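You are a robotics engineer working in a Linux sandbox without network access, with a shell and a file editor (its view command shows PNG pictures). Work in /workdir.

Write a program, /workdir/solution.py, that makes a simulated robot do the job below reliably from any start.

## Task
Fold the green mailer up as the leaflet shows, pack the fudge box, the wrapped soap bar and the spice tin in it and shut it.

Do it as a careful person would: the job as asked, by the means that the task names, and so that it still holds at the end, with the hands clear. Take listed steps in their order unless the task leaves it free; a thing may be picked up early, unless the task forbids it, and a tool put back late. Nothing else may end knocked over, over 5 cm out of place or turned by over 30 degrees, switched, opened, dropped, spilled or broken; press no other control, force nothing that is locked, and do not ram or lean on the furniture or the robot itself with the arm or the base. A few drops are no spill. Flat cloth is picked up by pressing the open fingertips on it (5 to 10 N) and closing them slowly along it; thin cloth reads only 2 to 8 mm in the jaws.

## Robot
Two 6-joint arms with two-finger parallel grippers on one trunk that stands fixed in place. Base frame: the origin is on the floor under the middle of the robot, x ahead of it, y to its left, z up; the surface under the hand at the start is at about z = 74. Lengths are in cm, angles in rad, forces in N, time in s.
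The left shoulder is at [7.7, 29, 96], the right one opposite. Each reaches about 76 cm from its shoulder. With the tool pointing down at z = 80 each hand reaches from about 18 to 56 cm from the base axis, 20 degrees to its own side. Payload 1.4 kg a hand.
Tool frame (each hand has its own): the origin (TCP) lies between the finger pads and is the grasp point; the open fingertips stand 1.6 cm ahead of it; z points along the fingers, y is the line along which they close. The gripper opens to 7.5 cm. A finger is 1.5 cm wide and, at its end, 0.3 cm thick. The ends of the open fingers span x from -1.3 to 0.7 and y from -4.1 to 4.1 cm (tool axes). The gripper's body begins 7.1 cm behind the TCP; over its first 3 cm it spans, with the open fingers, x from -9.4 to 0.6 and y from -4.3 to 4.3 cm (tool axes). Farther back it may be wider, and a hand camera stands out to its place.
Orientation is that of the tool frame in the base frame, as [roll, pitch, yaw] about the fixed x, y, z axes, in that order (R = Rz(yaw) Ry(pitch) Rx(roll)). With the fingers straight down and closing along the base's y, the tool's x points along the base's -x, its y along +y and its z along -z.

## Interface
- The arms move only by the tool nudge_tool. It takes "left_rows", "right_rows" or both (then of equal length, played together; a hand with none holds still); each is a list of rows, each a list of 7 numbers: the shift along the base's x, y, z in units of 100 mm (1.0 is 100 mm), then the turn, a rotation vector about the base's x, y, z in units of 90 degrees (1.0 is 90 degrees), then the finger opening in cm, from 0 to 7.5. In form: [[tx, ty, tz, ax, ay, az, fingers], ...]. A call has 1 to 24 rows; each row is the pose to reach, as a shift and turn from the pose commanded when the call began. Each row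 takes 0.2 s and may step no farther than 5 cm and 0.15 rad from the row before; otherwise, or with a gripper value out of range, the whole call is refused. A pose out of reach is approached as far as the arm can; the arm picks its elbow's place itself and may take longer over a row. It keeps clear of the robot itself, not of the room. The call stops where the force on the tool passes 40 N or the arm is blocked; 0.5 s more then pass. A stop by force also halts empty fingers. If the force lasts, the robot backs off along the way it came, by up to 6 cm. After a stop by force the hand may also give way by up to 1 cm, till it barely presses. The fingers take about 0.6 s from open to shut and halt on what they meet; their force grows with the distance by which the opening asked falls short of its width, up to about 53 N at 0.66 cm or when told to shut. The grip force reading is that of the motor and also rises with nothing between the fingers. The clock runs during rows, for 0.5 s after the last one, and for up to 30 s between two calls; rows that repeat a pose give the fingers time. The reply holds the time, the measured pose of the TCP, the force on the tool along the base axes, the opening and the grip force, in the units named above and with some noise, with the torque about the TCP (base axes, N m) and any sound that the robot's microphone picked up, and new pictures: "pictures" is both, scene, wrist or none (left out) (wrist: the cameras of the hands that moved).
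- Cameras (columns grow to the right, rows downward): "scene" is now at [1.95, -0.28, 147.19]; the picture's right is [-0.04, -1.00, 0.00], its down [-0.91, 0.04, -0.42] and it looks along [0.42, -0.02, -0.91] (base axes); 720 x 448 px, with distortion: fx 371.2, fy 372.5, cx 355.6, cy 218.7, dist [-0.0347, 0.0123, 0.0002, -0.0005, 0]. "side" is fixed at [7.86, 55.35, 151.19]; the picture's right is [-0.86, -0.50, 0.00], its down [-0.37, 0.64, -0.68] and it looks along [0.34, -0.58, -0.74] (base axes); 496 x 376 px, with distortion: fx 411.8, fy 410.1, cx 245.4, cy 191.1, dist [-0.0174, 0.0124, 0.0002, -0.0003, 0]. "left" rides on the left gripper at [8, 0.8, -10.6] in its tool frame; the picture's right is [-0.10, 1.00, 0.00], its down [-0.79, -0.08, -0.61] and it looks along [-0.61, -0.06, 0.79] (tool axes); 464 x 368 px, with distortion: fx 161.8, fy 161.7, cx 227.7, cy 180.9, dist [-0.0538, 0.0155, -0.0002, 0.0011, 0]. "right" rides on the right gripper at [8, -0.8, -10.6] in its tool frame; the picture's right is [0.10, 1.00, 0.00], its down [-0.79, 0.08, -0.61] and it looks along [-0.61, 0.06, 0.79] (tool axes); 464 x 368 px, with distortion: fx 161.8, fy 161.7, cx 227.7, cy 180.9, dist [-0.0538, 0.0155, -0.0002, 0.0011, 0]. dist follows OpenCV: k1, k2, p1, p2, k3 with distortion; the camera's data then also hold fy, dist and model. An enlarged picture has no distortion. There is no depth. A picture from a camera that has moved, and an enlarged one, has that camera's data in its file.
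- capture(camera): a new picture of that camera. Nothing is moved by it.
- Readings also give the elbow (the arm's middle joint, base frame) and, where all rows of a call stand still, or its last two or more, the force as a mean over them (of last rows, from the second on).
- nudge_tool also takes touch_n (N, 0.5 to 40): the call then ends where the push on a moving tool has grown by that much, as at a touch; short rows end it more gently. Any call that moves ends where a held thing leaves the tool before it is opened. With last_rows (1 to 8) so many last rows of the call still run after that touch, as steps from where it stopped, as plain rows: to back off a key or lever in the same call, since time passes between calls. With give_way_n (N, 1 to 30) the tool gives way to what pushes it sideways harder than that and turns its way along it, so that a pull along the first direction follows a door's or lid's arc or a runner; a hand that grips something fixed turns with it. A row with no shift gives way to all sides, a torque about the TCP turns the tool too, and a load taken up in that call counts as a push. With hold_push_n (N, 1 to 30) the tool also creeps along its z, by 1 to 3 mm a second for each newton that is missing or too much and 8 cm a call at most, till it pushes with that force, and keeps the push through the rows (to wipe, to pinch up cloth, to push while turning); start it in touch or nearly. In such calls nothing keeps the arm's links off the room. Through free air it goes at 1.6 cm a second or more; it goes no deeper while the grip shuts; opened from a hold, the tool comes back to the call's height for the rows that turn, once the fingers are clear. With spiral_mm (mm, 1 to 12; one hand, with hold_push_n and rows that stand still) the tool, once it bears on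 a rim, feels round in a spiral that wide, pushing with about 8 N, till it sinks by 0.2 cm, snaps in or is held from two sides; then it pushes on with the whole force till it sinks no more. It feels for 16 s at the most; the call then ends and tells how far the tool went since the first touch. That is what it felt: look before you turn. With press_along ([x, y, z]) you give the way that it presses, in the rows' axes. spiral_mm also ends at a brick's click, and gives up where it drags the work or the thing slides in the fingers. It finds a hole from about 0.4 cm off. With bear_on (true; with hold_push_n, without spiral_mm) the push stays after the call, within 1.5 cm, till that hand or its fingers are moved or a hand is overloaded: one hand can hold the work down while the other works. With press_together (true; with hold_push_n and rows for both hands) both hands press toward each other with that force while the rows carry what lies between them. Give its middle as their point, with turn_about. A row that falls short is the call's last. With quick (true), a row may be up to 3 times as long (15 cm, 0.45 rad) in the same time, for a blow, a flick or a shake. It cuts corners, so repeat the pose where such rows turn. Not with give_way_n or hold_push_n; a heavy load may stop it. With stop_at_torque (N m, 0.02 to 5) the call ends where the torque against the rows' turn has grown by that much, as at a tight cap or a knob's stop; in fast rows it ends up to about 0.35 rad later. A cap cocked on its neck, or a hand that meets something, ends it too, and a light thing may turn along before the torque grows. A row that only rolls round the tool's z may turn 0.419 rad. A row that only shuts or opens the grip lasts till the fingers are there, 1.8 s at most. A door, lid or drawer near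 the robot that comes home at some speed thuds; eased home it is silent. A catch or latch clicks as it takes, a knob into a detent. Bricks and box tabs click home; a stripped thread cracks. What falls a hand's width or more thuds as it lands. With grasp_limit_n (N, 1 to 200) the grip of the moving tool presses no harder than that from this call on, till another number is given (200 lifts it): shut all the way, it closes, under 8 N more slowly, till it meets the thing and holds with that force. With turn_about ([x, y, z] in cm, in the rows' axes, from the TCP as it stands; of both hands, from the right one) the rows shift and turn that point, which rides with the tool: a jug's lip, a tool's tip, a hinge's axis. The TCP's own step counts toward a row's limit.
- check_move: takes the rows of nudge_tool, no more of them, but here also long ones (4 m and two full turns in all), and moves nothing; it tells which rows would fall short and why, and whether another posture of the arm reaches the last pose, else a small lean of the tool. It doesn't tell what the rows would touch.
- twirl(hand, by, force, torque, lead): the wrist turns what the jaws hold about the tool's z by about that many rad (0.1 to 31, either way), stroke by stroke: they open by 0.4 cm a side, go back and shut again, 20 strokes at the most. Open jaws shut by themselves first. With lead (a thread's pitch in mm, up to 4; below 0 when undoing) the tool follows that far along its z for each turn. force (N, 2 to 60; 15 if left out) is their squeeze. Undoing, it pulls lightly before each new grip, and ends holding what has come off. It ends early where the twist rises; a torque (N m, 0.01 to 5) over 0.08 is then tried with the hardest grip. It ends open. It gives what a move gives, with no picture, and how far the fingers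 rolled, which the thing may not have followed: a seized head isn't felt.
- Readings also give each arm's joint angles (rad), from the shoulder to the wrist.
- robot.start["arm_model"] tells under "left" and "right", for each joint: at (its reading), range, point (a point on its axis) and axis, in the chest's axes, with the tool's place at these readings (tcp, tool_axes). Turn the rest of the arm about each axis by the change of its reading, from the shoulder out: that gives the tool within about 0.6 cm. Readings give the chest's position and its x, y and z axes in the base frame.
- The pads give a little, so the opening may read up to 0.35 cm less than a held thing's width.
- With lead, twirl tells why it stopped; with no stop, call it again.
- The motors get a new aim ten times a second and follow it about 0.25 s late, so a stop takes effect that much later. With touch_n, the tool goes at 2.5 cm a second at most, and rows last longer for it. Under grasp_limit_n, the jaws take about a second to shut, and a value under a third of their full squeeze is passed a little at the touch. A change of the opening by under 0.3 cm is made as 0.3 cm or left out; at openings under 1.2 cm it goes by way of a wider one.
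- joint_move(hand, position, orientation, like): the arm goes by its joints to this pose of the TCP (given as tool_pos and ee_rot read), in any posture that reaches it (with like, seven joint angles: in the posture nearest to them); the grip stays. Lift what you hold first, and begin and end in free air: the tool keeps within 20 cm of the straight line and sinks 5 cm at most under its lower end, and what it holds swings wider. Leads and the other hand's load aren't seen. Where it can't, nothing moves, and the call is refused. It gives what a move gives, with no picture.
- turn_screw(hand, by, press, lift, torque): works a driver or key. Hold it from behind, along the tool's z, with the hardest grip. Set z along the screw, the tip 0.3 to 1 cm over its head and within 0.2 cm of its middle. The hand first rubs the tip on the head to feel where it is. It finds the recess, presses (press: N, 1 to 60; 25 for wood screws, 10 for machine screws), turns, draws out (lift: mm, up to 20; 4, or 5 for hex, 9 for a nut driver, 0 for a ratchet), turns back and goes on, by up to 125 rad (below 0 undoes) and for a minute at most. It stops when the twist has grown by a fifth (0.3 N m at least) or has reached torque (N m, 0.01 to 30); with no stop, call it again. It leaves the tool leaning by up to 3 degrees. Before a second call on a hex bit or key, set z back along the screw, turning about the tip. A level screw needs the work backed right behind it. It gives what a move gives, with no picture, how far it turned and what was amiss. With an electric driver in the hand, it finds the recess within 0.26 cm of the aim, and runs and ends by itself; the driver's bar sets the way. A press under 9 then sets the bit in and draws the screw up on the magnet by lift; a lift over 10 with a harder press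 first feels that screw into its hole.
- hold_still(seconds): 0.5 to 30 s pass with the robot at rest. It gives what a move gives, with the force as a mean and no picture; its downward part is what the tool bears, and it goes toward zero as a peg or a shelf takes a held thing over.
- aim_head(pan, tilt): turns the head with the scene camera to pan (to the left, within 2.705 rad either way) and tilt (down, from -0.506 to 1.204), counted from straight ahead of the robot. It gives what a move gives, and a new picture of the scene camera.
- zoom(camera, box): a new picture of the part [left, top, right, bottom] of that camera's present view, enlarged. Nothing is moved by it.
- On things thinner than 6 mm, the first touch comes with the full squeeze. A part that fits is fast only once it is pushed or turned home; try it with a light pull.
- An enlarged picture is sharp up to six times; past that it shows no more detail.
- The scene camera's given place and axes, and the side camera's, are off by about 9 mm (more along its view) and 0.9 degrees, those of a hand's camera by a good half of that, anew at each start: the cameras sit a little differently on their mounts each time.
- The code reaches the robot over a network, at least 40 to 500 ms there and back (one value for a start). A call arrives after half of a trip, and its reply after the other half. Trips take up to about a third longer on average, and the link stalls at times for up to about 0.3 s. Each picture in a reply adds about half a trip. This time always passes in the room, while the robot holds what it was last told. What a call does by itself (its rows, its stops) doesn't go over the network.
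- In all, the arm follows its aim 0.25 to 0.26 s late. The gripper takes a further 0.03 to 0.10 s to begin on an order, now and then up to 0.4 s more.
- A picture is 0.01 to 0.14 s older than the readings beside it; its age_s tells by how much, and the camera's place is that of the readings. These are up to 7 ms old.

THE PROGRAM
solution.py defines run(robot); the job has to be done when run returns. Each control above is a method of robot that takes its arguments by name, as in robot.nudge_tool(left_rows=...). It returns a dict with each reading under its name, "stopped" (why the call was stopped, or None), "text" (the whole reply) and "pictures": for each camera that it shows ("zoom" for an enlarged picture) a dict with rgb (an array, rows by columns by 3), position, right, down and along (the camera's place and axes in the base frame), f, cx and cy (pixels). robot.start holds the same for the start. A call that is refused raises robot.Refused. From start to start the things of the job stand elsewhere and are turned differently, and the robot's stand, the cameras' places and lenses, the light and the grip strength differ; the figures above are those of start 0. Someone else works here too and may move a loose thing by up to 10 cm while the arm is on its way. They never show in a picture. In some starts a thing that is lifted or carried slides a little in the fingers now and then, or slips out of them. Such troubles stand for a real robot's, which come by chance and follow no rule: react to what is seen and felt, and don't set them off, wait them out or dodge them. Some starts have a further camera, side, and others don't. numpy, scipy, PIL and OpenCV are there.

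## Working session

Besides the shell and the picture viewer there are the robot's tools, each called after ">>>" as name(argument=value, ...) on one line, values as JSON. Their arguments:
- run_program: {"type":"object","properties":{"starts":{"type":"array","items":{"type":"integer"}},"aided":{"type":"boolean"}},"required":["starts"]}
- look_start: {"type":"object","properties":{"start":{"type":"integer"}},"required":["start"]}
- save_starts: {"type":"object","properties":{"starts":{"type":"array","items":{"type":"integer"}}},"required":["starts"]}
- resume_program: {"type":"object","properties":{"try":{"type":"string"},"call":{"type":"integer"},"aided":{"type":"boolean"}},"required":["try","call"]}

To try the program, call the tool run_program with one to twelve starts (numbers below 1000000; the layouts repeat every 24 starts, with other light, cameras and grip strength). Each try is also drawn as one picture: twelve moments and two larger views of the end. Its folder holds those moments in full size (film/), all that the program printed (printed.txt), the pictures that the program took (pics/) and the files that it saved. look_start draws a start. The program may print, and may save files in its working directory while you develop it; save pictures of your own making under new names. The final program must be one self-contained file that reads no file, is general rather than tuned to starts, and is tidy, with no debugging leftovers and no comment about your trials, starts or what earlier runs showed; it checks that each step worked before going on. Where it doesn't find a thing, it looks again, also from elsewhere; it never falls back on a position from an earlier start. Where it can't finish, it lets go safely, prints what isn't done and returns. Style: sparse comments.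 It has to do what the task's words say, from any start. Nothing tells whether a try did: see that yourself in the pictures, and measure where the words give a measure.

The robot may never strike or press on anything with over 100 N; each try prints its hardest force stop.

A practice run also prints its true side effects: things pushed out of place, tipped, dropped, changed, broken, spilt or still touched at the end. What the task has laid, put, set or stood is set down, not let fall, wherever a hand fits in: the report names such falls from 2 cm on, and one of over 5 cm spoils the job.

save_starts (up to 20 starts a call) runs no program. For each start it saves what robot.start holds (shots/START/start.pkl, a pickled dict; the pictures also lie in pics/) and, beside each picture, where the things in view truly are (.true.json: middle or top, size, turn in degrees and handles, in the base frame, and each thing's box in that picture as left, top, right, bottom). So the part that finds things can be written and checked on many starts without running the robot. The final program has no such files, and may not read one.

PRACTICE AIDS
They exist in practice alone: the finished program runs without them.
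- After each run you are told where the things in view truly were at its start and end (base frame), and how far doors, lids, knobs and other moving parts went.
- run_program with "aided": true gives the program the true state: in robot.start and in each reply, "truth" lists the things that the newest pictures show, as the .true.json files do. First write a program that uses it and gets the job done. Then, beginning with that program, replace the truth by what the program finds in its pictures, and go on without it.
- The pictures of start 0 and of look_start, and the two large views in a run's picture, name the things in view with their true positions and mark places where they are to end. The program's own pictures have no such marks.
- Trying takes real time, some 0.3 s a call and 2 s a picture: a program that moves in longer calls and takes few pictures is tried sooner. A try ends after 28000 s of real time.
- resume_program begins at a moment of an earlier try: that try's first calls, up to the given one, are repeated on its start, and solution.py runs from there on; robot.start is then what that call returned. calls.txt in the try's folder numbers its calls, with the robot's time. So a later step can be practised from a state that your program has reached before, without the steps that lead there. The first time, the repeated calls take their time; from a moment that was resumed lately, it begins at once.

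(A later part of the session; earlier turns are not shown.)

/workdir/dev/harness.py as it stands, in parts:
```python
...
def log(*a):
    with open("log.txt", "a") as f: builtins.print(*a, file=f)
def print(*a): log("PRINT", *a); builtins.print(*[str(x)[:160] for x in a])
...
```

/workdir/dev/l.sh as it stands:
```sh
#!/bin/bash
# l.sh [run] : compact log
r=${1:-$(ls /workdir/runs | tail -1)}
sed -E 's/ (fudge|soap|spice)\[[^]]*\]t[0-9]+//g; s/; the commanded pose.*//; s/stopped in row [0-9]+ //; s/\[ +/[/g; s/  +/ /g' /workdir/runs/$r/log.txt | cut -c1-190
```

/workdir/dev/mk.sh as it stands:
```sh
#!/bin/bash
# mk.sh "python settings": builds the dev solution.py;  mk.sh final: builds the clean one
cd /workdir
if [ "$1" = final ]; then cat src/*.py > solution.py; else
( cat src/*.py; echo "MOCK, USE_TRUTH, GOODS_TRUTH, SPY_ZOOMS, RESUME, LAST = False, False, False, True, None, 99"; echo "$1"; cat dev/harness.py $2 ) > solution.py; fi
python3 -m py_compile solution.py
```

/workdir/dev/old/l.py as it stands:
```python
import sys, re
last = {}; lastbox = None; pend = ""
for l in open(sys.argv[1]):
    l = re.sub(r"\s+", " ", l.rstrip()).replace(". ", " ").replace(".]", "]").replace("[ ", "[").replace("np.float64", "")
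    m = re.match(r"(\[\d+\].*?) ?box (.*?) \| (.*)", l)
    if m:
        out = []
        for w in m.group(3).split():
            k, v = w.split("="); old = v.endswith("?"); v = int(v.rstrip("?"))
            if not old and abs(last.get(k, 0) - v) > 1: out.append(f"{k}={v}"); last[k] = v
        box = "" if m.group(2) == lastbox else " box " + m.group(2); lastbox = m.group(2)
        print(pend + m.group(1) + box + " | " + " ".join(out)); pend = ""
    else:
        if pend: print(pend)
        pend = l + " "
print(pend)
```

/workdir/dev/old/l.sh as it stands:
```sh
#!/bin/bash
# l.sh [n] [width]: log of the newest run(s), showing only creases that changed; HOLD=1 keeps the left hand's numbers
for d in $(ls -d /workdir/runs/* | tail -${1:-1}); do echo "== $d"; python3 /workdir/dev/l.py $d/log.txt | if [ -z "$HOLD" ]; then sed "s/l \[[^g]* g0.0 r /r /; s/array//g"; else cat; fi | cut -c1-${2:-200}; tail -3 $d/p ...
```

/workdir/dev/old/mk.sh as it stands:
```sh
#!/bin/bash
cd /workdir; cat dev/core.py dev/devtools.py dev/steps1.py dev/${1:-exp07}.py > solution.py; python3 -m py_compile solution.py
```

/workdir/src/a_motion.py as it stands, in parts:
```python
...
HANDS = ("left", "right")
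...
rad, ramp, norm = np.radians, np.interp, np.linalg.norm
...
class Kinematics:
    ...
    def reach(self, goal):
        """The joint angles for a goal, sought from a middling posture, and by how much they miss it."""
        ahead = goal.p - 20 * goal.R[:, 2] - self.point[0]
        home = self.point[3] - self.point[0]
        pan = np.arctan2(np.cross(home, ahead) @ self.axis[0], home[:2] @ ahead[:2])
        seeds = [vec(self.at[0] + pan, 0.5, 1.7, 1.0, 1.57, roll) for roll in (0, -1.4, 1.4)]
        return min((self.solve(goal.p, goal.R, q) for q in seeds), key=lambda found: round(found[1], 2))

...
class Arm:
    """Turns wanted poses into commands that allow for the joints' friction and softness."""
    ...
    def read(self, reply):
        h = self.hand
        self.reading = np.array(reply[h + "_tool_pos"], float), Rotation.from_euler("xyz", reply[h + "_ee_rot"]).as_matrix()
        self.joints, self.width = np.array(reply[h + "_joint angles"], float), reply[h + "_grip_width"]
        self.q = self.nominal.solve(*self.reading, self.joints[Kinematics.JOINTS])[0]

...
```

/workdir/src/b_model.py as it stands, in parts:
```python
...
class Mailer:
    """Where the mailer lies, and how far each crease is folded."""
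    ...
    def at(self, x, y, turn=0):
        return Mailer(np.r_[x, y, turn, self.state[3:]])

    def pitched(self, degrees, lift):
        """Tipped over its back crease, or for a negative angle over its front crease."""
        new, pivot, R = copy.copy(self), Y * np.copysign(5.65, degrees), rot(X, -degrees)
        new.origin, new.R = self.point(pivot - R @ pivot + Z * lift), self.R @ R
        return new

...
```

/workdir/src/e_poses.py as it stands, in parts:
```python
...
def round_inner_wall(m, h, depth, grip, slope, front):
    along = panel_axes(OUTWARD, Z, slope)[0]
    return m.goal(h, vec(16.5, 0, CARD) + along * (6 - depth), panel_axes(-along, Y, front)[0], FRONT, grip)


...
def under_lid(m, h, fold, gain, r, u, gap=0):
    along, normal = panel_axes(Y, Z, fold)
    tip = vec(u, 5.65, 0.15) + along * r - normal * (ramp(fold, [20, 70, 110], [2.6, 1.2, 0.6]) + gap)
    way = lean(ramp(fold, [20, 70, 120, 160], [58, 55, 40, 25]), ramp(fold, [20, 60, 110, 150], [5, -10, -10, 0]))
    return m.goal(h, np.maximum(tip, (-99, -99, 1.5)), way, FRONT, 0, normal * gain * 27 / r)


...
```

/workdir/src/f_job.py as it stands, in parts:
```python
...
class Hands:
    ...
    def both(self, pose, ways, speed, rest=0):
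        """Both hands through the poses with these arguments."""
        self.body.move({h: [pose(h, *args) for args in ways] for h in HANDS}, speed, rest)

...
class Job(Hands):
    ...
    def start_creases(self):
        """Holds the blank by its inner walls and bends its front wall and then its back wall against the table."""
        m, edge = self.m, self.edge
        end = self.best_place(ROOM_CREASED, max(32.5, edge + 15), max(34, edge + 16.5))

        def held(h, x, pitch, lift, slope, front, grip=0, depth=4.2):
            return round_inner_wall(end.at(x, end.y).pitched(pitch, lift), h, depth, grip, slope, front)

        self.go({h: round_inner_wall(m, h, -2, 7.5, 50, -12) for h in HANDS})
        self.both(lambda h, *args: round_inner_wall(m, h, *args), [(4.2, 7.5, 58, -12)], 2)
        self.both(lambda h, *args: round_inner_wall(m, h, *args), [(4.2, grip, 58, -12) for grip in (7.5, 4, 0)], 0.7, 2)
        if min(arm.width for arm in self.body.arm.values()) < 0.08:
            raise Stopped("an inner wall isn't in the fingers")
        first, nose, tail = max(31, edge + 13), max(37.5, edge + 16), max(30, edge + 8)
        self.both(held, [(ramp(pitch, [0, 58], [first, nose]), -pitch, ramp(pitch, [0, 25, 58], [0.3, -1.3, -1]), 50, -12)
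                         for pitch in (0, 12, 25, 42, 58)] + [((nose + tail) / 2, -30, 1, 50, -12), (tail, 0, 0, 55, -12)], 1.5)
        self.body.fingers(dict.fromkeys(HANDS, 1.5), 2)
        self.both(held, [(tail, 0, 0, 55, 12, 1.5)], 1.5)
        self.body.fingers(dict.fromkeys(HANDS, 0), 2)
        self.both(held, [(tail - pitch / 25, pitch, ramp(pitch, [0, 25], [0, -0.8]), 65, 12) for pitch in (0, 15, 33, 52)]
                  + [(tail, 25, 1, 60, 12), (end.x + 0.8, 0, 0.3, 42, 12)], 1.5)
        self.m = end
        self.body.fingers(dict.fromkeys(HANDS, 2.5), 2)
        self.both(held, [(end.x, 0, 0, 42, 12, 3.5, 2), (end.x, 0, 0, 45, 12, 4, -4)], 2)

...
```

```bash
cd /workdir
cat > /tmp/q.py <<'EOF'
import glob,pickle
exec("".join(open(f).read() for f in sorted(glob.glob("/workdir/src/*.py"))))
start=pickle.load(open("/workdir/shots/22/start.pkl","rb")); arm={h:Arm(h,start) for h in HANDS}
m=Mailer([40,0,0])
for x in (37.5,39,40.5,42,43.5):
  for slope,front in ((50,-12),(50,0),(60,-12),(40,-12),(50,10)):
    out=[]
    for pitch in (42,50,58):
        g=round_inner_wall(m.at(x,0).pitched(-pitch,-1),"right",4.2,0,slope,front); q,mi=arm["right"].kin.reach(g); out.append((round(mi,1),q.round(1).tolist()[1:5]))
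    print(x,slope,front,[o[0] for o in out],out[-1][1])
print(arm["right"].kin.low,arm["right"].kin.high)
EOF
python3 /tmp/q.py; awk '/^== 2 /,/^== 3/' runs/080_start11/log.txt | sed -E 's/ (fudge|soap|spice)\[[^]]*\]t[0-9]+//g' | cut -c1-200; grep edge runs/080_start11/log.txt runs/080_start7/log.txt
```

```text
37.5 50 -12 [np.float64(0.0), np.float64(0.0), np.float64(0.0)] [0.2, 2.8, -0.7, 0.9]
37.5 50 0 [np.float64(0.0), np.float64(0.0), np.float64(0.0)] [0.5, 3.0, -1.4, 0.9]
37.5 60 -12 [np.float64(0.0), np.float64(0.0), np.float64(0.0)] [0.1, 2.9, -0.7, 1.2]
37.5 40 -12 [np.float64(0.0), np.float64(0.0), np.float64(0.0)] [0.3, 2.7, -0.6, 0.7]
37.5 50 10 [np.float64(0.0), np.float64(5.0), np.float64(14.7)] [0.9, 3.0, -1.5, 0.9]
39 50 -12 [np.float64(0.0), np.float64(0.0), np.float64(0.0)] [0.3, 2.8, -0.7, 0.9]
39 50 0 [np.float64(0.0), np.float64(0.0), np.float64(0.0)] [0.5, 2.9, -1.4, 0.9]
39 60 -12 [np.float64(0.0), np.float64(0.0), np.float64(0.0)] [0.2, 2.8, -0.7, 1.2]
39 40 -12 [np.float64(0.0), np.float64(0.0), np.float64(0.0)] [0.4, 2.7, -0.6, 0.7]
39 50 10 [np.float64(0.0), np.float64(2.4), np.float64(13.5)] [0.9, 3.0, -1.5, 0.9]
40.5 50 -12 [np.float64(0.0), np.float64(0.0), np.float64(0.0)] [0.3, 2.7, -0.7, 0.9]
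40.5 50 0 [np.float64(0.0), np.float64(0.0), np.float64(0.0)] [0.5, 2.9, -1.3, 0.9]
40.5 60 -12 [np.float64(0.0), np.float64(0.0), np.float64(0.0)] [0.2, 2.8, -0.7, 1.2]
40.5 40 -12 [np.float64(0.0), np.float64(0.0), np.float64(0.0)] [0.4, 2.6, -0.5, 0.7]
40.5 50 10 [np.float64(0.0), np.float64(0.2), np.float64(12.1)] [0.8, 3.0, -1.5, 0.9]
42 50 -12 [np.float64(0.0), np.float64(0.0), np.float64(0.0)] [0.3, 2.7, -0.6, 0.9]
42 50 0 [np.float64(0.0), np.float64(0.0), np.float64(0.0)] [0.5, 2.8, -1.2, 0.9]
42 60 -12 [np.float64(0.0), np.float64(0.0), np.float64(0.0)] [0.3, 2.7, -0.7, 1.2]
42 40 -12 [np.float64(0.0), np.float64(0.0), np.float64(0.0)] [0.4, 2.6, -0.5, 0.7]
42 50 10 [np.float64(0.0), np.float64(0.0), np.float64(9.4)] [0.8, 2.9, -1.5, 0.9]
43.5 50 -12 [np.float64(0.0), np.float64(0.0), np.float64(0.0)] [0.4, 2.6, -0.6, 0.9]
43.5 50 0 [np.float64(0.0), np.float64(0.0), np.float64(0.0)] [0.5, 2.8, -1.2, 0.9]
43.5 60 -12 [np.float64(0.0), np.float64(0.0), np.float64(0.0)] [0.3, 2.7, -0.6, 1.2]
43.5 40 -12 [np.float64(0.0), np.float64(0.0), np.float64(0.0)] [0.4, 2.5, -0.5, 0.7]
43.5 50 10 [np.float64(0.0), np.float64(0.0), np.float64(6.9)] [0.8, 2.8, -1.5, 0.9]
[-2.58309 -1.53589  0.03491 -1.53589  0.03491 -2.05949] [3.01942 2.05949 3.05433 1.53589 3.10669 2.05949]
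== 2 start_creases () call 77 t 131
 [78] l[21.8  0.1  6.2] d[-0.1 -0.1  0.2] g7.5 r[21.9 -0.2  6.1] d[-0.3  0.2  0.3] g7.5 | 
 [79] l[17.6 -0.1  2.3] d[-0.2  0.1 -0.4] g7.4 r[17.7 -0.2  2.1] d[-0.2  0.2 -0.3] g7.5 | 
 [80] l[17.5  0.1  1.7] d[ 0.  -0.1  0.1] g0.2 r[17.4  0.   1.5] d[ 0.  -0.   0.3] g0.2 | LT=5 LI=51 RT=6 RI=52
 [82] l[16.5 -8.2  1.9] d[-0.  -0.3 -0.2] g0.2 r[18.4 -7.   1.9] d[ 0.1 -0.2 -0.1] g0.2 | box(30.9,0.1,-0) front=14
 [83] l[16.7 -8.4  1.9] d[-0.2 -0.1 -0.1] g1.5 r[18.6 -7.2  1.8] d[-0.   0.  -0.1] g1.5 | LI=47 RI=47
 [84] l[16.7 -9.5  1.5] d[-0.2  1.   0.3] g1.5 r[18.7 -8.   1.4] d[-0.2  0.8  0.3] g1.5 | box(28.1,0.1,-0) LO=-3 RO=-3 RT=3
 [85] l[16.4 -8.8  1.8] d[0.1 0.3 0. ] g0.2 r[18.5 -7.3  1.7] d[0.1 0.2 0.1] g0.2 | box(28.7,0.1,0) LO=0 LI=50 RO=0 RI=50
 [87] l[17.  -1.4  1.7] d[0.1 0.9 0.1] g0.2 r[18.5  0.1  1.7] d[0.1 0.7 0.1] g0.2 | box(36.2,0.1,0) base=3 back=13 LO=-2 LI=41 RI=40
 [88] l[17.9 -0.3  1.7] d[-0.   0.3  0.1] g2.5 r[17.8 -0.3  1.7] d[-0.   0.3  0.1] g2.5 | box(36.6,0.0,0) base=14 LT=2 RO=-3
 [89] l[23.9  0.   7.1] d[-0.3 -0.   0.2] g3.9 r[23.7 -0.2  7.2] d[-0.2  0.2  0.1] g4.1 | 
LOOK[93] (36.6,0.0,0) base=14 front=14 back=13 LO=-3 LI=39 RO=-3 RT=2 RI=38
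== 3 fold_front () call 93 t 169
runs/080_start11/log.txt:edge 22.75 clutter 26216
runs/080_start7/log.txt:edge 23.25 clutter 21164
```

```bash
cd /workdir; cat > /tmp/q.py <<'EOF'
import glob,pickle
exec("".join(open(f).read() for f in sorted(glob.glob("/workdir/src/*.py"))))
start=pickle.load(open("/workdir/shots/22/start.pkl","rb")); arm={h:Arm(h,start) for h in HANDS}
m=Mailer([40,0,0])
for tail in (30,32,33,34,35.5):
  for slope,front in ((65,12),(65,0),(65,-10),(55,12),(65,22)):
    out=[]
    for pitch in (0,33,45,52):
        g=round_inner_wall(m.at(tail-pitch/25,0).pitched(pitch,-.8),"right",4.2,0,slope,front); q,mi=arm["right"].kin.reach(g); out.append((float(round(mi,1)),q.round(1).tolist()[1:5]))
    print(tail,slope,front,[o[0] for o in out],out[-1][1])
for x in (32,33,34,35):
    print(x,[float(arm["right"].kin.reach(under_lid(m.at(x,0),"right",f,0,13,ramp(f,[20,60],[9,6.5])))[1].round(1)) for f in (10,15,20,35,50)],[float(arm["right"].kin.reach(under_lid(m.at(x,0),"right",f,0,13,16.5))[1].round(1)) for f in (10,15,20)])
EOF
python3 /tmp/q.py; python3 - <<'EOF'
import json,glob
for n in range(24):
    T={}
    for f in sorted(glob.glob(f"/workdir/shots/{n}/pics/*.true.json")):
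        d=json.load(open(f))
        for t in (d if isinstance(d,list) else d.get("things",d)): T.setdefault(t["name"],t)
    print(n,T["green mailer"]["centre"][:2],T["green mailer"]["yaw"],end=" | ")
EOF
```

```text
30 65 12 [0.0, 0.0, 0.0, 0.0] [1.0, 1.5, 1.3, 1.1]
30 65 0 [0.0, 0.0, 0.0, 2.5] [1.2, 1.2, 1.5, 1.0]
30 65 -10 [0.0, 0.0, 4.9, 14.4] [1.5, 0.7, 1.5, 1.0]
30 55 12 [0.0, 0.0, 0.0, 0.0] [1.0, 1.6, 1.2, 0.9]
30 65 22 [0.0, 0.0, 0.0, 0.0] [0.8, 1.7, 1.1, 1.1]
32 65 12 [0.0, 0.0, 0.0, 0.0] [1.1, 1.3, 1.4, 1.1]
32 65 0 [0.0, 0.0, 0.0, 6.0] [1.3, 1.0, 1.5, 1.0]
32 65 -10 [0.0, 0.0, 9.7, 19.7] [1.8, 0.4, 1.5, 1.0]
32 55 12 [0.0, 0.0, 0.0, 0.0] [1.0, 1.5, 1.3, 0.9]
32 65 22 [0.0, 0.0, 0.0, 0.0] [0.9, 1.6, 1.1, 1.1]
33 65 12 [0.0, 0.0, 0.0, 0.0] [1.1, 1.3, 1.4, 1.1]
33 65 0 [0.0, 0.0, 1.2, 8.6] [1.4, 0.9, 1.5, 1.0]
33 65 -10 [0.0, 0.0, 18.8, 19.7] [1.8, 0.4, 1.5, 1.0]
33 55 12 [0.0, 0.0, 0.0, 0.0] [1.1, 1.4, 1.3, 0.9]
33 65 22 [0.0, 0.0, 0.0, 0.0] [0.9, 1.5, 1.2, 1.1]
34 65 12 [0.0, 0.0, 0.0, 0.0] [1.1, 1.2, 1.5, 1.1]
34 65 0 [0.0, 0.0, 2.8, 14.5] [1.5, 0.5, 1.5, 1.0]
34 65 -10 [0.0, 1.0, 17.5, 20.1] [1.9, 0.4, 1.5, 1.0]
34 55 12 [0.0, 0.0, 0.0, 0.0] [1.1, 1.3, 1.4, 1.0]
34 65 22 [0.0, 0.0, 0.0, 0.0] [0.9, 1.4, 1.2, 1.1]
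35.5 65 12 [0.0, 0.0, 0.0, 1.0] [1.2, 1.0, 1.5, 1.1]
35.5 65 0 [0.0, 0.0, 6.0, 16.1] [1.7, 0.4, 1.5, 1.0]
35.5 65 -10 [0.0, 3.6, 17.4, 21.2] [1.9, 0.4, 1.5, 1.0]
35.5 55 12 [0.0, 0.0, 0.0, 0.0] [1.2, 1.2, 1.4, 1.0]
35.5 65 22 [0.0, 0.0, 0.0, 0.0] [1.0, 1.3, 1.3, 1.1]
32 [0.0, 0.0, 0.0, 0.0, 0.0] [0.0, 0.0, 0.0]
33 [0.0, 0.0, 0.0, 0.0, 0.0] [0.0, 0.0, 0.0]
34 [0.0, 0.0, 0.0, 0.0, 0.0] [0.0, 0.0, 0.0]
35 [0.0, 0.0, 0.0, 0.0, 0.0] [0.0, 0.0, 0.0]
0 [34.6, 8.0] -55.0 | 1 [29.1, 11.4] -101.0 | 2 [38.6, 1.6] -86.0 | 3 [43.2, 7.7] -143.0 | 4 [38.9, 12.4] -144.0 | 5 [46.4, -3.9] -71.0 | 6 [27.9, -6.5] -70.0 | 7 [36.7, -3.3] -53.0 | 8 [45.7, 4.0] -74.0 | 9 [45.4, 0.7] -94.0 | 10 [35.8, 1.8] -62.0 | 11 [44.1, 4.7] -90.0 | 12 [45.7, 5.0] -121.0 | 13 [32.8, -8.1] -122.0 | 14 [30.2, -6.8] -120.0 | 15 [47.5, -6.1] -122.0 | 16 [45.7, 3.8] -107.0 | 17 [28.9, -4.9] -82.0 | 18 [39.8, -7.0] -65.0 | 19 [33.0, -4.0] -139.0 | 20 [41.6, -7.9] -55.0 | 21 [41.3, -2.1] -58.0 | 22 [45.5, -0.6] -94.0 | 23 [34.1, -9.7] -107.0 | 
```

```bash
cd /workdir; python3 - <<'EOF'
p='src/f_job.py'; s=open(p).read()
s=s.replace('''        self.both(held, [(tail, 0, 0, 55, 12, 1.5)], 1.5)''','''        front = ramp(tail, [31, 37], [12, 24])
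        self.both(held, [(tail, 0, 0, 55, front, 1.5)], 1.5)''')
s=s.replace('''[0, -0.8]), 65, 12) for pitch in (0, 15, 33, 52)]
                  + [(tail, 25, 1, 60, 12), (end.x + 0.8, 0, 0.3, 42, 12)], 1.5)''','''[0, -0.8]), 65, front) for pitch in (0, 15, 33, 52)]
                  + [(tail, 25, 1, 60, front), (end.x + 0.8, 0, 0.3, 42, front)], 1.5)''')
s=s.replace("[(end.x, 0, 0, 42, 12, 3.5, 2), (end.x, 0, 0, 45, 12, 4, -4)]","[(end.x, 0, 0, 42, front, 3.5, 2), (end.x, 0, 0, 45, front, 4, -4)]")
open(p,'w').write(s)
EOF
(python3 dev/mock.py 22 5 15 8 | grep -v "keepout 0.0\|FINISHED\|cpu\|steps" > /tmp/a.txt &  python3 dev/mock.py 1 3 14 12 | grep -v "keepout 0.0\|FINISHED\|cpu\|steps" > /tmp/b.txt; wait); cat /tmp/a.txt /tmp/b.txt
```

```text
layout 22
   4 raise_back: left IK miss 2.0
   18 bend_wing: arms gap -4.0
layout 5
   18 bend_wing: arms gap -3.9
layout 15
   18 bend_wing: arms gap -3.9
layout 8
   18 bend_wing: arms gap -3.8
layout 1
   3 fold_front: right route 0.6
   3 fold_front: right clutter/body 1.1
   18 bend_wing: arms gap -3.8
layout 3
   18 bend_wing: arms gap -3.8
layout 14
   3 fold_front: right route -0.1
   3 fold_front: right clutter/body 0.2
   18 bend_wing: arms gap -3.8
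layout 12
   18 bend_wing: arms gap -3.8
```

```bash
cd /workdir; dev/mk.sh "USE_TRUTH=True"
```

```text
(no output)
```

>>> run_program(starts=[22,1,3,14], aided=true)

```text
start 22: the program ran to its end; ended at 578 s after 330 calls; force stops 2, the hardest at 48 N; side effects: none; picture: runs/091_start22/film.png
truly, at the start (base frame, cm): green mailer middle [45.5, -0.6, 74.1], turned -94.0 degrees; fudge box middle [41.4, -35.7, 75.0], turned -117.0 degrees; green mailer inside top [45.9, -0.7, 74.3], turned -94.0 degrees; wrapped soap bar middle [52.8, -29.4, 75.0], turned -74.0 degrees; spice tin middle [50.9, 30.4, 75.0], turned -77.0 degrees; green mailer right front ear middle [36.1, -12.0, 74.1], turned to -0.0 degrees (shut 90.0, open 0.0); green mailer left front ear middle [37.9, 12.0, 74.1], turned to -0.0 degrees (shut 90.0, open 0.0); green mailer right inner wall middle [44.1, -20.2, 74.1], turned to 0.0 degrees (shut 90.0, open 0.0); green mailer right wall top middle [44.3, -16.9, 74.1], turned to 0.0 degrees (shut 90.0, open 0.0); green mailer front wall middle [36.9, 0.0, 74.1], turned to 0.0 degrees (shut 90.0, open 0.0); green mailer right outer wall middle [44.6, -13.5, 74.1], turned to -0.0 degrees (shut 90.0, open 0.0); green mailer left outer wall middle [46.5, 12.2, 74.1], turned to -0.0 degrees (shut 90.0, open 0.0); green mailer left wall top middle [46.7, 15.6, 74.1], turned to 0.0 degrees (shut 90.0, open 0.0); green mailer left inner wall middle [47.0, 18.9, 74.1], turned to 0.0 degrees (shut 90.0, open 0.0); green mailer right back ear middle [53.2, -13.2, 74.1], turned to 0.0 degrees (shut 90.0, open 0.0); green mailer left back ear middle [54.9, 10.7, 74.1], turned to 0.0 degrees (shut 90.0, open 0.0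)
truly, at the end (base frame, cm): green mailer middle [41.9, -1.3, 74.4], turned -160.0 degrees; fudge box middle [41.4, -35.7, 75.0], turned -117.0 degrees; green mailer inside top [42.0, -1.7, 74.5], turned -160.0 degrees; wrapped soap bar middle [52.8, -29.4, 75.0], turned -74.0 degrees; spice tin middle [50.9, 30.4, 75.0], turned -77.0 degrees; green mailer front wall middle [40.0, 3.9, 77.4], turned to 91.7 degrees (shut 90.0, open 0.0); green mailer right front ear middle [28.7, 1.5, 77.4], turned to -39.2 degrees (shut 90.0, open 0.0); green mailer left front ear middle [50.5, 9.1, 77.3], turned to -30.9 degrees (shut 90.0, open 0.0); green mailer right outer wall middle [29.8, -5.7, 74.3], turned to -2.3 degrees (shut 90.0, open 0.0); green mailer left outer wall middle [54.0, 3.1, 74.3], turned to -2.0 degrees (shut 90.0, open 0.0); green mailer right wall top middle [26.6, -6.9, 74.2], turned to 1.4 degrees (shut 90.0, open 0.0); green mailer right inner wall middle [24.0, -7.8, 75.9], turned to 36.8 degrees (shut 90.0, open 0.0); green mailer left wall top middle [57.2, 4.3, 74.2], turned to 1.4 degrees (shut 90.0, open 0.0); green mailer right lid wing middle [36.7, -18.8, 81.8], turned to 16.4 degrees (shut 90.0, open 0.0); green mailer back wall middle [44.7, -8.9, 76.2], turned to 36.8 degrees (shut 90.0, open 0.0); green mailer left inner wall middle [59.8, 5.3, 75.9], turned to 35.8 degrees (shut 90.0, open 0.0)
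truly, parts that move: green mailer right front ear turns from 90 (shut) to 0 (open) degrees: -0 at the start, -78.1 to 1.2 on the way, -39.2 at the end; green mailer left front ear turns from 90 (shut) to 0 (open) degrees: -0 at the start, -78.1 to 1.4 on the way, -30.9 at the end; green mailer right inner wall turns from 90 (shut) to 0 (open) degrees: 0 at the start, 0 to 53.7 on the way, 36.8 at the end; green mailer right wall top turns from 90 (shut) to 0 (open) degrees: 0 at the start, 0 to 5.8 on the way, 1.4 at the end; green mailer front wall turns from 90 (shut) to 0 (open) degrees: 0 at the start, 0 to 161.2 on the way, 91.7 at the end; green mailer right outer wall turns from 90 (shut) to 0 (open) degrees: -0 at the start, -7.8 to 1.3 on the way, -2.3 at the end; green mailer left outer wall turns from 90 (shut) to 0 (open) degrees: -0 at the start, -6.6 to 1.8 on the way, -2 at the end; green mailer left wall top turns from 90 (shut) to 0 (open) degrees: 0 at the start, 0 to 5.9 on the way, 1.4 at the end
fold_front was stopped: stopped in row 3 (right hand): the force on the tool passed its limit at 40 N (the readings are from after the stop); the commanded pose
fold_back was stopped: stopped in row 24 (left hand): the force on the tool passed its limit at 48 N (the readings are from after the stop); the commanded pose 
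NOT FINISHED a hand is caught
steps 1 2 2 3 3 4 5 t 578

start 1: the program ran to its end; ended at 315 s after 214 calls; force stops 3, the hardest at 40 N; side effects: none; picture: runs/091_start1/film.png
truly, at the start (base frame, cm): green mailer middle [29.1, 11.4, 74.1], turned -101.0 degrees; fudge box middle [27.1, -30.4, 75.0], turned -68.0 degrees; green mailer inside top [29.5, 11.4, 74.3], turned -101.0 degrees; wrapped soap bar middle [39.3, -24.2, 75.0], turned -113.0 degrees; spice tin middle [33.0, 37.0, 75.0], turned -90.0 degrees; green mailer right inner wall middle [25.4, -7.8, 74.1], turned to 0.0 degrees (shut 90.0, open 0.0); green mailer right wall top middle [26.0, -4.6, 74.1], turned to 0.0 degrees (shut 90.0, open 0.0); green mailer right back ear middle [35.3, -1.9, 74.1], turned to 0.0 degrees (shut 90.0, open 0.0); green mailer left outer wall middle [31.5, 24.1, 74.1], turned to -0.0 degrees (shut 90.0, open 0.0); green mailer right outer wall middle [26.7, -1.2, 74.1], turned to -0.0 degrees (shut 90.0, open 0.0); green mailer front wall middle [20.6, 13.0, 74.1], turned to 0.0 degrees (shut 90.0, open 0.0); green mailer left front ear middle [22.9, 24.8, 74.1], turned to -0.0 degrees (shut 90.0, open 0.0); green mailer left wall top middle [32.1, 27.4, 74.1], turned to 0.0 degrees (shut 90.0, open 0.0); green mailer back wall middle [37.6, 9.8, 74.1], turned to -0.0 degrees (shut 90.0, open 0.0); green mailer left back ear middle [39.7, 21.6, 74.1], turned to 0.0 degrees (shut 90.0, open 0.0); green mailer left inner wall middle [32.7, 30.7, 74.1], turned to 0.0 degrees (shut 90.0, open 0.0)
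truly, at the end (base frame, cm): green mailer middle [32.2, 3.7, 76.0], turned -91.0 degrees; fudge box middle [27.1, -30.4, 75.0], turned -68.0 degrees; green mailer inside top [32.7, 3.7, 76.0], turned -91.0 degrees; wrapped soap bar middle [39.3, -24.2, 75.0], turned -113.0 degrees; spice tin middle [33.0, 37.0, 75.0], turned -90.0 degrees; green mailer left inner wall middle [33.0, 22.7, 77.5], turned to 38.2 degrees (shut 90.0, open 0.0); green mailer left wall top middle [32.4, 20.0, 75.8], turned to 1.6 degrees (shut 90.0, open 0.0); green mailer left front ear middle [24.4, 15.8, 79.1], turned to 0.1 degrees (shut 90.0, open 0.0); green mailer right inner wall middle [32.4, -15.3, 77.5], turned to 36.2 degrees (shut 90.0, open 0.0); green mailer left outer wall middle [32.4, 16.6, 75.9], turned to -3.1 degrees (shut 90.0, open 0.0); green mailer right wall top middle [32.0, -12.6, 75.8], turned to 1.7 degrees (shut 90.0, open 0.0); green mailer right front ear middle [24.1, -8.2, 78.9], turned to 0.2 degrees (shut 90.0, open 0.0); green mailer left back ear middle [40.8, 15.6, 74.4], turned to 0.2 degrees (shut 90.0, open 0.0); napkin middle [57.2, -48.3, 76.7], its own corners [[61.1, -48.1, 74.6], [65.0, -54.4, 76.5], [48.7, -61.2, 74.6], [49.4, -36.4, 78.4]], 36% lying open; green mailer right outer wall middle [32.0, -9.2, 75.9], turned to -1.0 degrees (shut 90.0, open 0.0); linen basket middle [57.0, -50.5, 77.2], turned -90.0 degrees
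truly, parts that move: green mailer right inner wall turns from 90 (shut) to 0 (open) degrees: 0 at the start, 0 to 52.3 on the way, 36.2 at the end; green mailer right wall top turns from 90 (shut) to 0 (open) degrees: 0 at the start, 0 to 6.5 on the way, 1.7 at the end; green mailer right back ear turns from 90 (shut) to 0 (open) degrees: 0 at the start, 0 to 1 on the way, 0.9 at the end; green mailer left outer wall turns from 90 (shut) to 0 (open) degrees: -0 at the start, -8 to 1.9 on the way, -3.1 at the end; green mailer right outer wall turns from 90 (shut) to 0 (open) degrees: -0 at the start, -7.1 to 2.2 on the way, -1 at the end; green mailer front wall turns from 90 (shut) to 0 (open) degrees: 0 at the start, 0 to 10.6 on the way, 10.1 at the end; green mailer left front ear turns from 90 (shut) to 0 (open) degrees: -0 at the start, -0 to 0.1 on the way, 0.1 at the end; green mailer left wall top turns from 90 (shut) to 0 (open) degrees: 0 at the start, 0 to 5.8 on the way, 1.6 at the end
fold_front was stopped: out of reach
fold_front was stopped: out of reach
fold_front was stopped: out of reach
fold_front was stopped: out of reach
NOT FINISHED the front wall isn't up
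steps 1 2 2 2 3 3 3 3 t 315

start 3: the program ran to its end; ended at 1244 s after 748 calls; force stops 0; side effects: none; picture: runs/091_start3/film.png
truly, at the start (base frame, cm): green mailer middle [43.2, 7.7, 74.1], turned -143.0 degrees; fudge box middle [34.5, -30.1, 75.0], turned -93.0 degrees; green mailer inside top [43.5, 7.3, 74.3], turned -143.0 degrees; wrapped soap bar middle [48.0, -29.6, 75.0], turned -69.0 degrees; spice tin middle [43.6, 34.1, 75.0], turned -87.0 degrees; green mailer front wall middle [38.0, 14.6, 74.1], turned to 0.0 degrees (shut 90.0, open 0.0); green mailer right inner wall middle [27.6, -4.2, 74.1], turned to 0.0 degrees (shut 90.0, open 0.0); green mailer right back ear middle [38.9, -6.4, 74.1], turned to 0.0 degrees (shut 90.0, open 0.0); green mailer right wall top middle [30.3, -2.2, 74.1], turned to 0.0 degrees (shut 90.0, open 0.0); green mailer right outer wall middle [33.0, -0.1, 74.1], turned to -0.0 degrees (shut 90.0, open 0.0); green mailer right front ear middle [28.5, 7.3, 74.1], turned to -0.0 degrees (shut 90.0, open 0.0); green mailer left front ear middle [47.6, 21.7, 74.1], turned to -0.0 degrees (shut 90.0, open 0.0); green mailer right lid wing middle [45.0, -12.7, 74.1], turned to 0.0 degrees (shut 90.0, open 0.0); green mailer left outer wall middle [53.5, 15.4, 74.1], turned to -0.0 degrees (shut 90.0, open 0.0); green mailer left wall top middle [56.2, 17.5, 74.1], turned to 0.0 degrees (shut 90.0, open 0.0); green mailer back wall middle [48.5, 0.7, 74.1], turned to -0.0 degrees (shut 90.0, open 0.0)
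truly, at the end (base frame, cm): green mailer middle [39.3, -0.1, 74.1], turned -95.0 degrees; fudge box middle [39.0, -5.5, 75.3], turned 175.0 degrees; green mailer inside top [39.7, -0.2, 74.3], turned -95.0 degrees; wrapped soap bar middle [40.1, 4.6, 75.3], turned -3.0 degrees; spice tin middle [39.9, -0.5, 75.3], turned 168.0 degrees; green mailer right lid wing middle [38.6, -8.9, 82.8], turned to 87.8 degrees (shut 90.0, open 0.0); green mailer right wall top middle [38.5, -9.6, 80.3], turned to 74.6 degrees (shut 90.0, open 0.0); green mailer left lid wing middle [40.1, 8.6, 82.7], turned to 87.7 degrees (shut 90.0, open 0.0); green mailer left wall top middle [40.1, 9.4, 80.3], turned to 82.0 degrees (shut 90.0, open 0.0); green mailer right front ear middle [35.3, -9.3, 77.1], turned to 89.5 degrees (shut 90.0, open 0.0); green mailer left front ear middle [37.0, 9.6, 77.1], turned to 89.5 degrees (shut 90.0, open 0.0); green mailer right outer wall middle [38.4, -9.9, 77.2], turned to 89.7 degrees (shut 90.0, open 0.0); green mailer right inner wall middle [38.5, -9.2, 77.4], turned to 104.4 degrees (shut 90.0, open 0.0); green mailer left outer wall middle [40.2, 9.7, 77.2], turned to 89.6 degrees (shut 90.0, open 0.0); green mailer right back ear middle [41.5, -9.9, 77.0], turned to 89.5 degrees (shut 90.0, open 0.0); green mailer left inner wall middle [40.1, 9.0, 77.3], turned to 97.2 degrees (shut 90.0, open 0.0)
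truly, parts that move: green mailer front wall turns from 90 (shut) to 0 (open) degrees: 0 at the start, 0 to 160.4 on the way, 89.5 at the end; green mailer right inner wall turns from 90 (shut) to 0 (open) degrees: 0 at the start, 0 to 146.9 on the way, 104.4 at the end; green mailer right back ear turns from 90 (shut) to 0 (open) degrees: 0 at the start, -23.4 to 156.8 on the way, 89.5 at the end; green mailer right wall top turns from 90 (shut) to 0 (open) degrees: 0 at the start, -6.7 to 79.5 on the way, 74.6 at the end; green mailer right outer wall turns from 90 (shut) to 0 (open) degrees: -0 at the start, -26.7 to 96.5 on the way, 89.7 at the end; green mailer right front ear turns from 90 (shut) to 0 (open) degrees: -0 at the start, -74.5 to 172 on the way, 89.5 at the end; green mailer left front ear turns from 90 (shut) to 0 (open) degrees: -0 at the start, -74.5 to 172 on the way, 89.5 at the end; green mailer right lid wing turns from 90 (shut) to 0 (open) degrees: 0 at the start, -2.4 to 144.9 on the way, 87.8 at the end
pack was stopped: stopped in row 16 (left hand): the held thing left the tool; the commanded pose is now the measured one
NOT FINISHED the lid isn't shut
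steps 1 2 2 3 4 5 6 7 8 9 11 11 11 12 13 14 15 16 16 17 18 19 20 t 1243

start 14: the program ran to its end; ended at 340 s after 205 calls; force stops 0; side effects: none; picture: runs/091_start14/film.png
truly, at the start (base frame, cm): green mailer middle [30.2, -6.8, 74.1], turned -120.0 degrees; fudge box middle [23.5, -33.7, 75.0], turned -92.0 degrees; green mailer inside top [30.5, -7.0, 74.3], turned -120.0 degrees; wrapped soap bar middle [36.7, -33.8, 75.0], turned -62.0 degrees; spice tin middle [33.6, 32.4, 75.0], turned -53.0 degrees; green mailer right back ear middle [31.6, -21.4, 74.1], turned to 0.0 degrees (shut 90.0, open 0.0); green mailer front wall middle [22.6, -2.5, 74.1], turned to 0.0 degrees (shut 90.0, open 0.0); green mailer left front ear middle [28.7, 7.9, 74.1], turned to -0.0 degrees (shut 90.0, open 0.0); green mailer right lid wing middle [39.8, -24.9, 74.1], turned to 0.0 degrees (shut 90.0, open 0.0); green mailer right outer wall middle [23.8, -18.0, 74.1], turned to -0.0 degrees (shut 90.0, open 0.0); green mailer right wall top middle [22.1, -20.9, 74.1], turned to 0.0 degrees (shut 90.0, open 0.0); green mailer left outer wall middle [36.6, 4.4, 74.1], turned to -0.0 degrees (shut 90.0, open 0.0); green mailer right inner wall middle [20.4, -23.8, 74.1], turned to 0.0 degrees (shut 90.0, open 0.0); green mailer back wall middle [37.7, -11.1, 74.1], turned to -0.0 degrees (shut 90.0, open 0.0); green mailer left wall top middle [38.2, 7.4, 74.1], turned to 0.0 degrees (shut 90.0, open 0.0); green mailer lid middle [45.1, -15.3, 74.1], turned to -0.0 degrees (shut 90.0, open 0.0)
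truly, at the end (base frame, cm): green mailer middle [32.2, 2.0, 76.1], turned -88.0 degrees; fudge box middle [23.5, -33.7, 75.0], turned -92.0 degrees; green mailer inside top [32.6, 2.0, 76.2], turned -88.0 degrees; wrapped soap bar middle [36.7, -33.8, 75.0], turned -62.0 degrees; spice tin middle [33.6, 32.4, 75.0], turned -53.0 degrees; green mailer left inner wall middle [31.9, 21.0, 77.5], turned to 37.9 degrees (shut 90.0, open 0.0); green mailer right inner wall middle [33.4, -17.0, 77.5], turned to 36.5 degrees (shut 90.0, open 0.0); green mailer left wall top middle [31.5, 18.2, 75.9], turned to 1.2 degrees (shut 90.0, open 0.0); green mailer left front ear middle [23.8, 13.7, 79.1], turned to 0.2 degrees (shut 90.0, open 0.0); green mailer left outer wall middle [31.7, 14.9, 76.0], turned to -2.9 degrees (shut 90.0, open 0.0); green mailer right wall top middle [32.8, -14.3, 75.9], turned to 1.5 degrees (shut 90.0, open 0.0); green mailer right front ear middle [24.7, -10.3, 79.1], turned to 0.2 degrees (shut 90.0, open 0.0); green mailer right outer wall middle [32.7, -10.9, 76.0], turned to -2.4 degrees (shut 90.0, open 0.0); green mailer left back ear middle [40.1, 14.3, 74.4], turned to 0.2 degrees (shut 90.0, open 0.0); napkin middle [57.2, -53.3, 76.7], its own corners [[61.1, -53.1, 74.6], [65.0, -59.4, 76.5], [48.7, -66.2, 74.6], [49.4, -41.4, 78.4]], 36% lying open; linen basket middle [57.0, -55.5, 77.2], turned -90.0 degrees
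truly, parts that move: green mailer right back ear turns from 90 (shut) to 0 (open) degrees: 0 at the start, 0 to 0.3 on the way, 0.2 at the end; green mailer front wall turns from 90 (shut) to 0 (open) degrees: 0 at the start, 0 to 9.4 on the way, 9 at the end; green mailer left front ear turns from 90 (shut) to 0 (open) degrees: -0 at the start, -0 to 0.2 on the way, 0.2 at the end; green mailer right lid wing turns from 90 (shut) to 0 (open) degrees: 0 at the start, 0 to 0.2 on the way, 0.2 at the end; green mailer right outer wall turns from 90 (shut) to 0 (open) degrees: -0 at the start, -6.3 to 1 on the way, -2.4 at the end; green mailer right wall top turns from 90 (shut) to 0 (open) degrees: 0 at the start, 0 to 5.9 on the way, 1.5 at the end; green mailer left outer wall turns from 90 (shut) to 0 (open) degrees: -0 at the start, -6.7 to 0.5 on the way, -2.9 at the end; green mailer right inner wall turns from 90 (shut) to 0 (open) degrees: 0 at the start, 0 to 52.3 on the way, 36.5 at the end
fold_front was stopped: stopped in row 23 (right hand): the arm was blocked (arm near the robot's body); the commanded pose is now the measured one
fold_front was stopped: out of reach
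fold_front was stopped: stopped in row 20 (right hand): the arm was blocked (arm near the robot's body); the commanded pose is now the measured one
fold_front was stopped: out of reach
NOT FINISHED the front wall isn't up
steps 1 2 2 3 3 3 3 t 339
```

```bash
cd /workdir; for r in $(ls runs | tail -4); do echo $r; grep -a "PRINT" runs/$r/log.txt | cut -c1-200; done
```

```text
091_start1
PRINT fold_front was stopped: out of reach
PRINT fold_front was stopped: out of reach
PRINT fold_front was stopped: out of reach
PRINT fold_front was stopped: out of reach
PRINT NOT FINISHED the front wall isn't up
PRINT steps 1 2 2 2 3 3 3 3 t 315
091_start14
PRINT fold_front was stopped: stopped in row 23 (right hand): the arm was blocked (arm near the robot's body); the commanded pose is now the measured one
PRINT fold_front was stopped: out of reach
PRINT fold_front was stopped: stopped in row 20 (right hand): the arm was blocked (arm near the robot's body); the commanded pose is now the measured one
PRINT fold_front was stopped: out of reach
PRINT NOT FINISHED the front wall isn't up
PRINT steps 1 2 2 3 3 3 3 t 339
091_start22
PRINT fold_front was stopped: stopped in row 3 (right hand): the force on the tool passed its limit at 40 N (the readings are from after the stop); the commanded pose is now the measured one
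PRINT fold_back was stopped: stopped in row 24 (left hand): the force on the tool passed its limit at 48 N (the readings are from after the stop); the commanded pose is now the measured one
PRINT NOT FINISHED a hand is caught
PRINT steps 1 2 2 3 3 4 5 t 578
091_start3
PRINT pack was stopped: stopped in row 16 (left hand): the held thing left the tool; the commanded pose is now the measured one
PRINT NOT FINISHED the lid isn't shut
PRINT steps 1 2 2 3 4 5 6 7 8 9 11 11 11 12 13 14 15 16 16 17 18 19 20 t 1243
```

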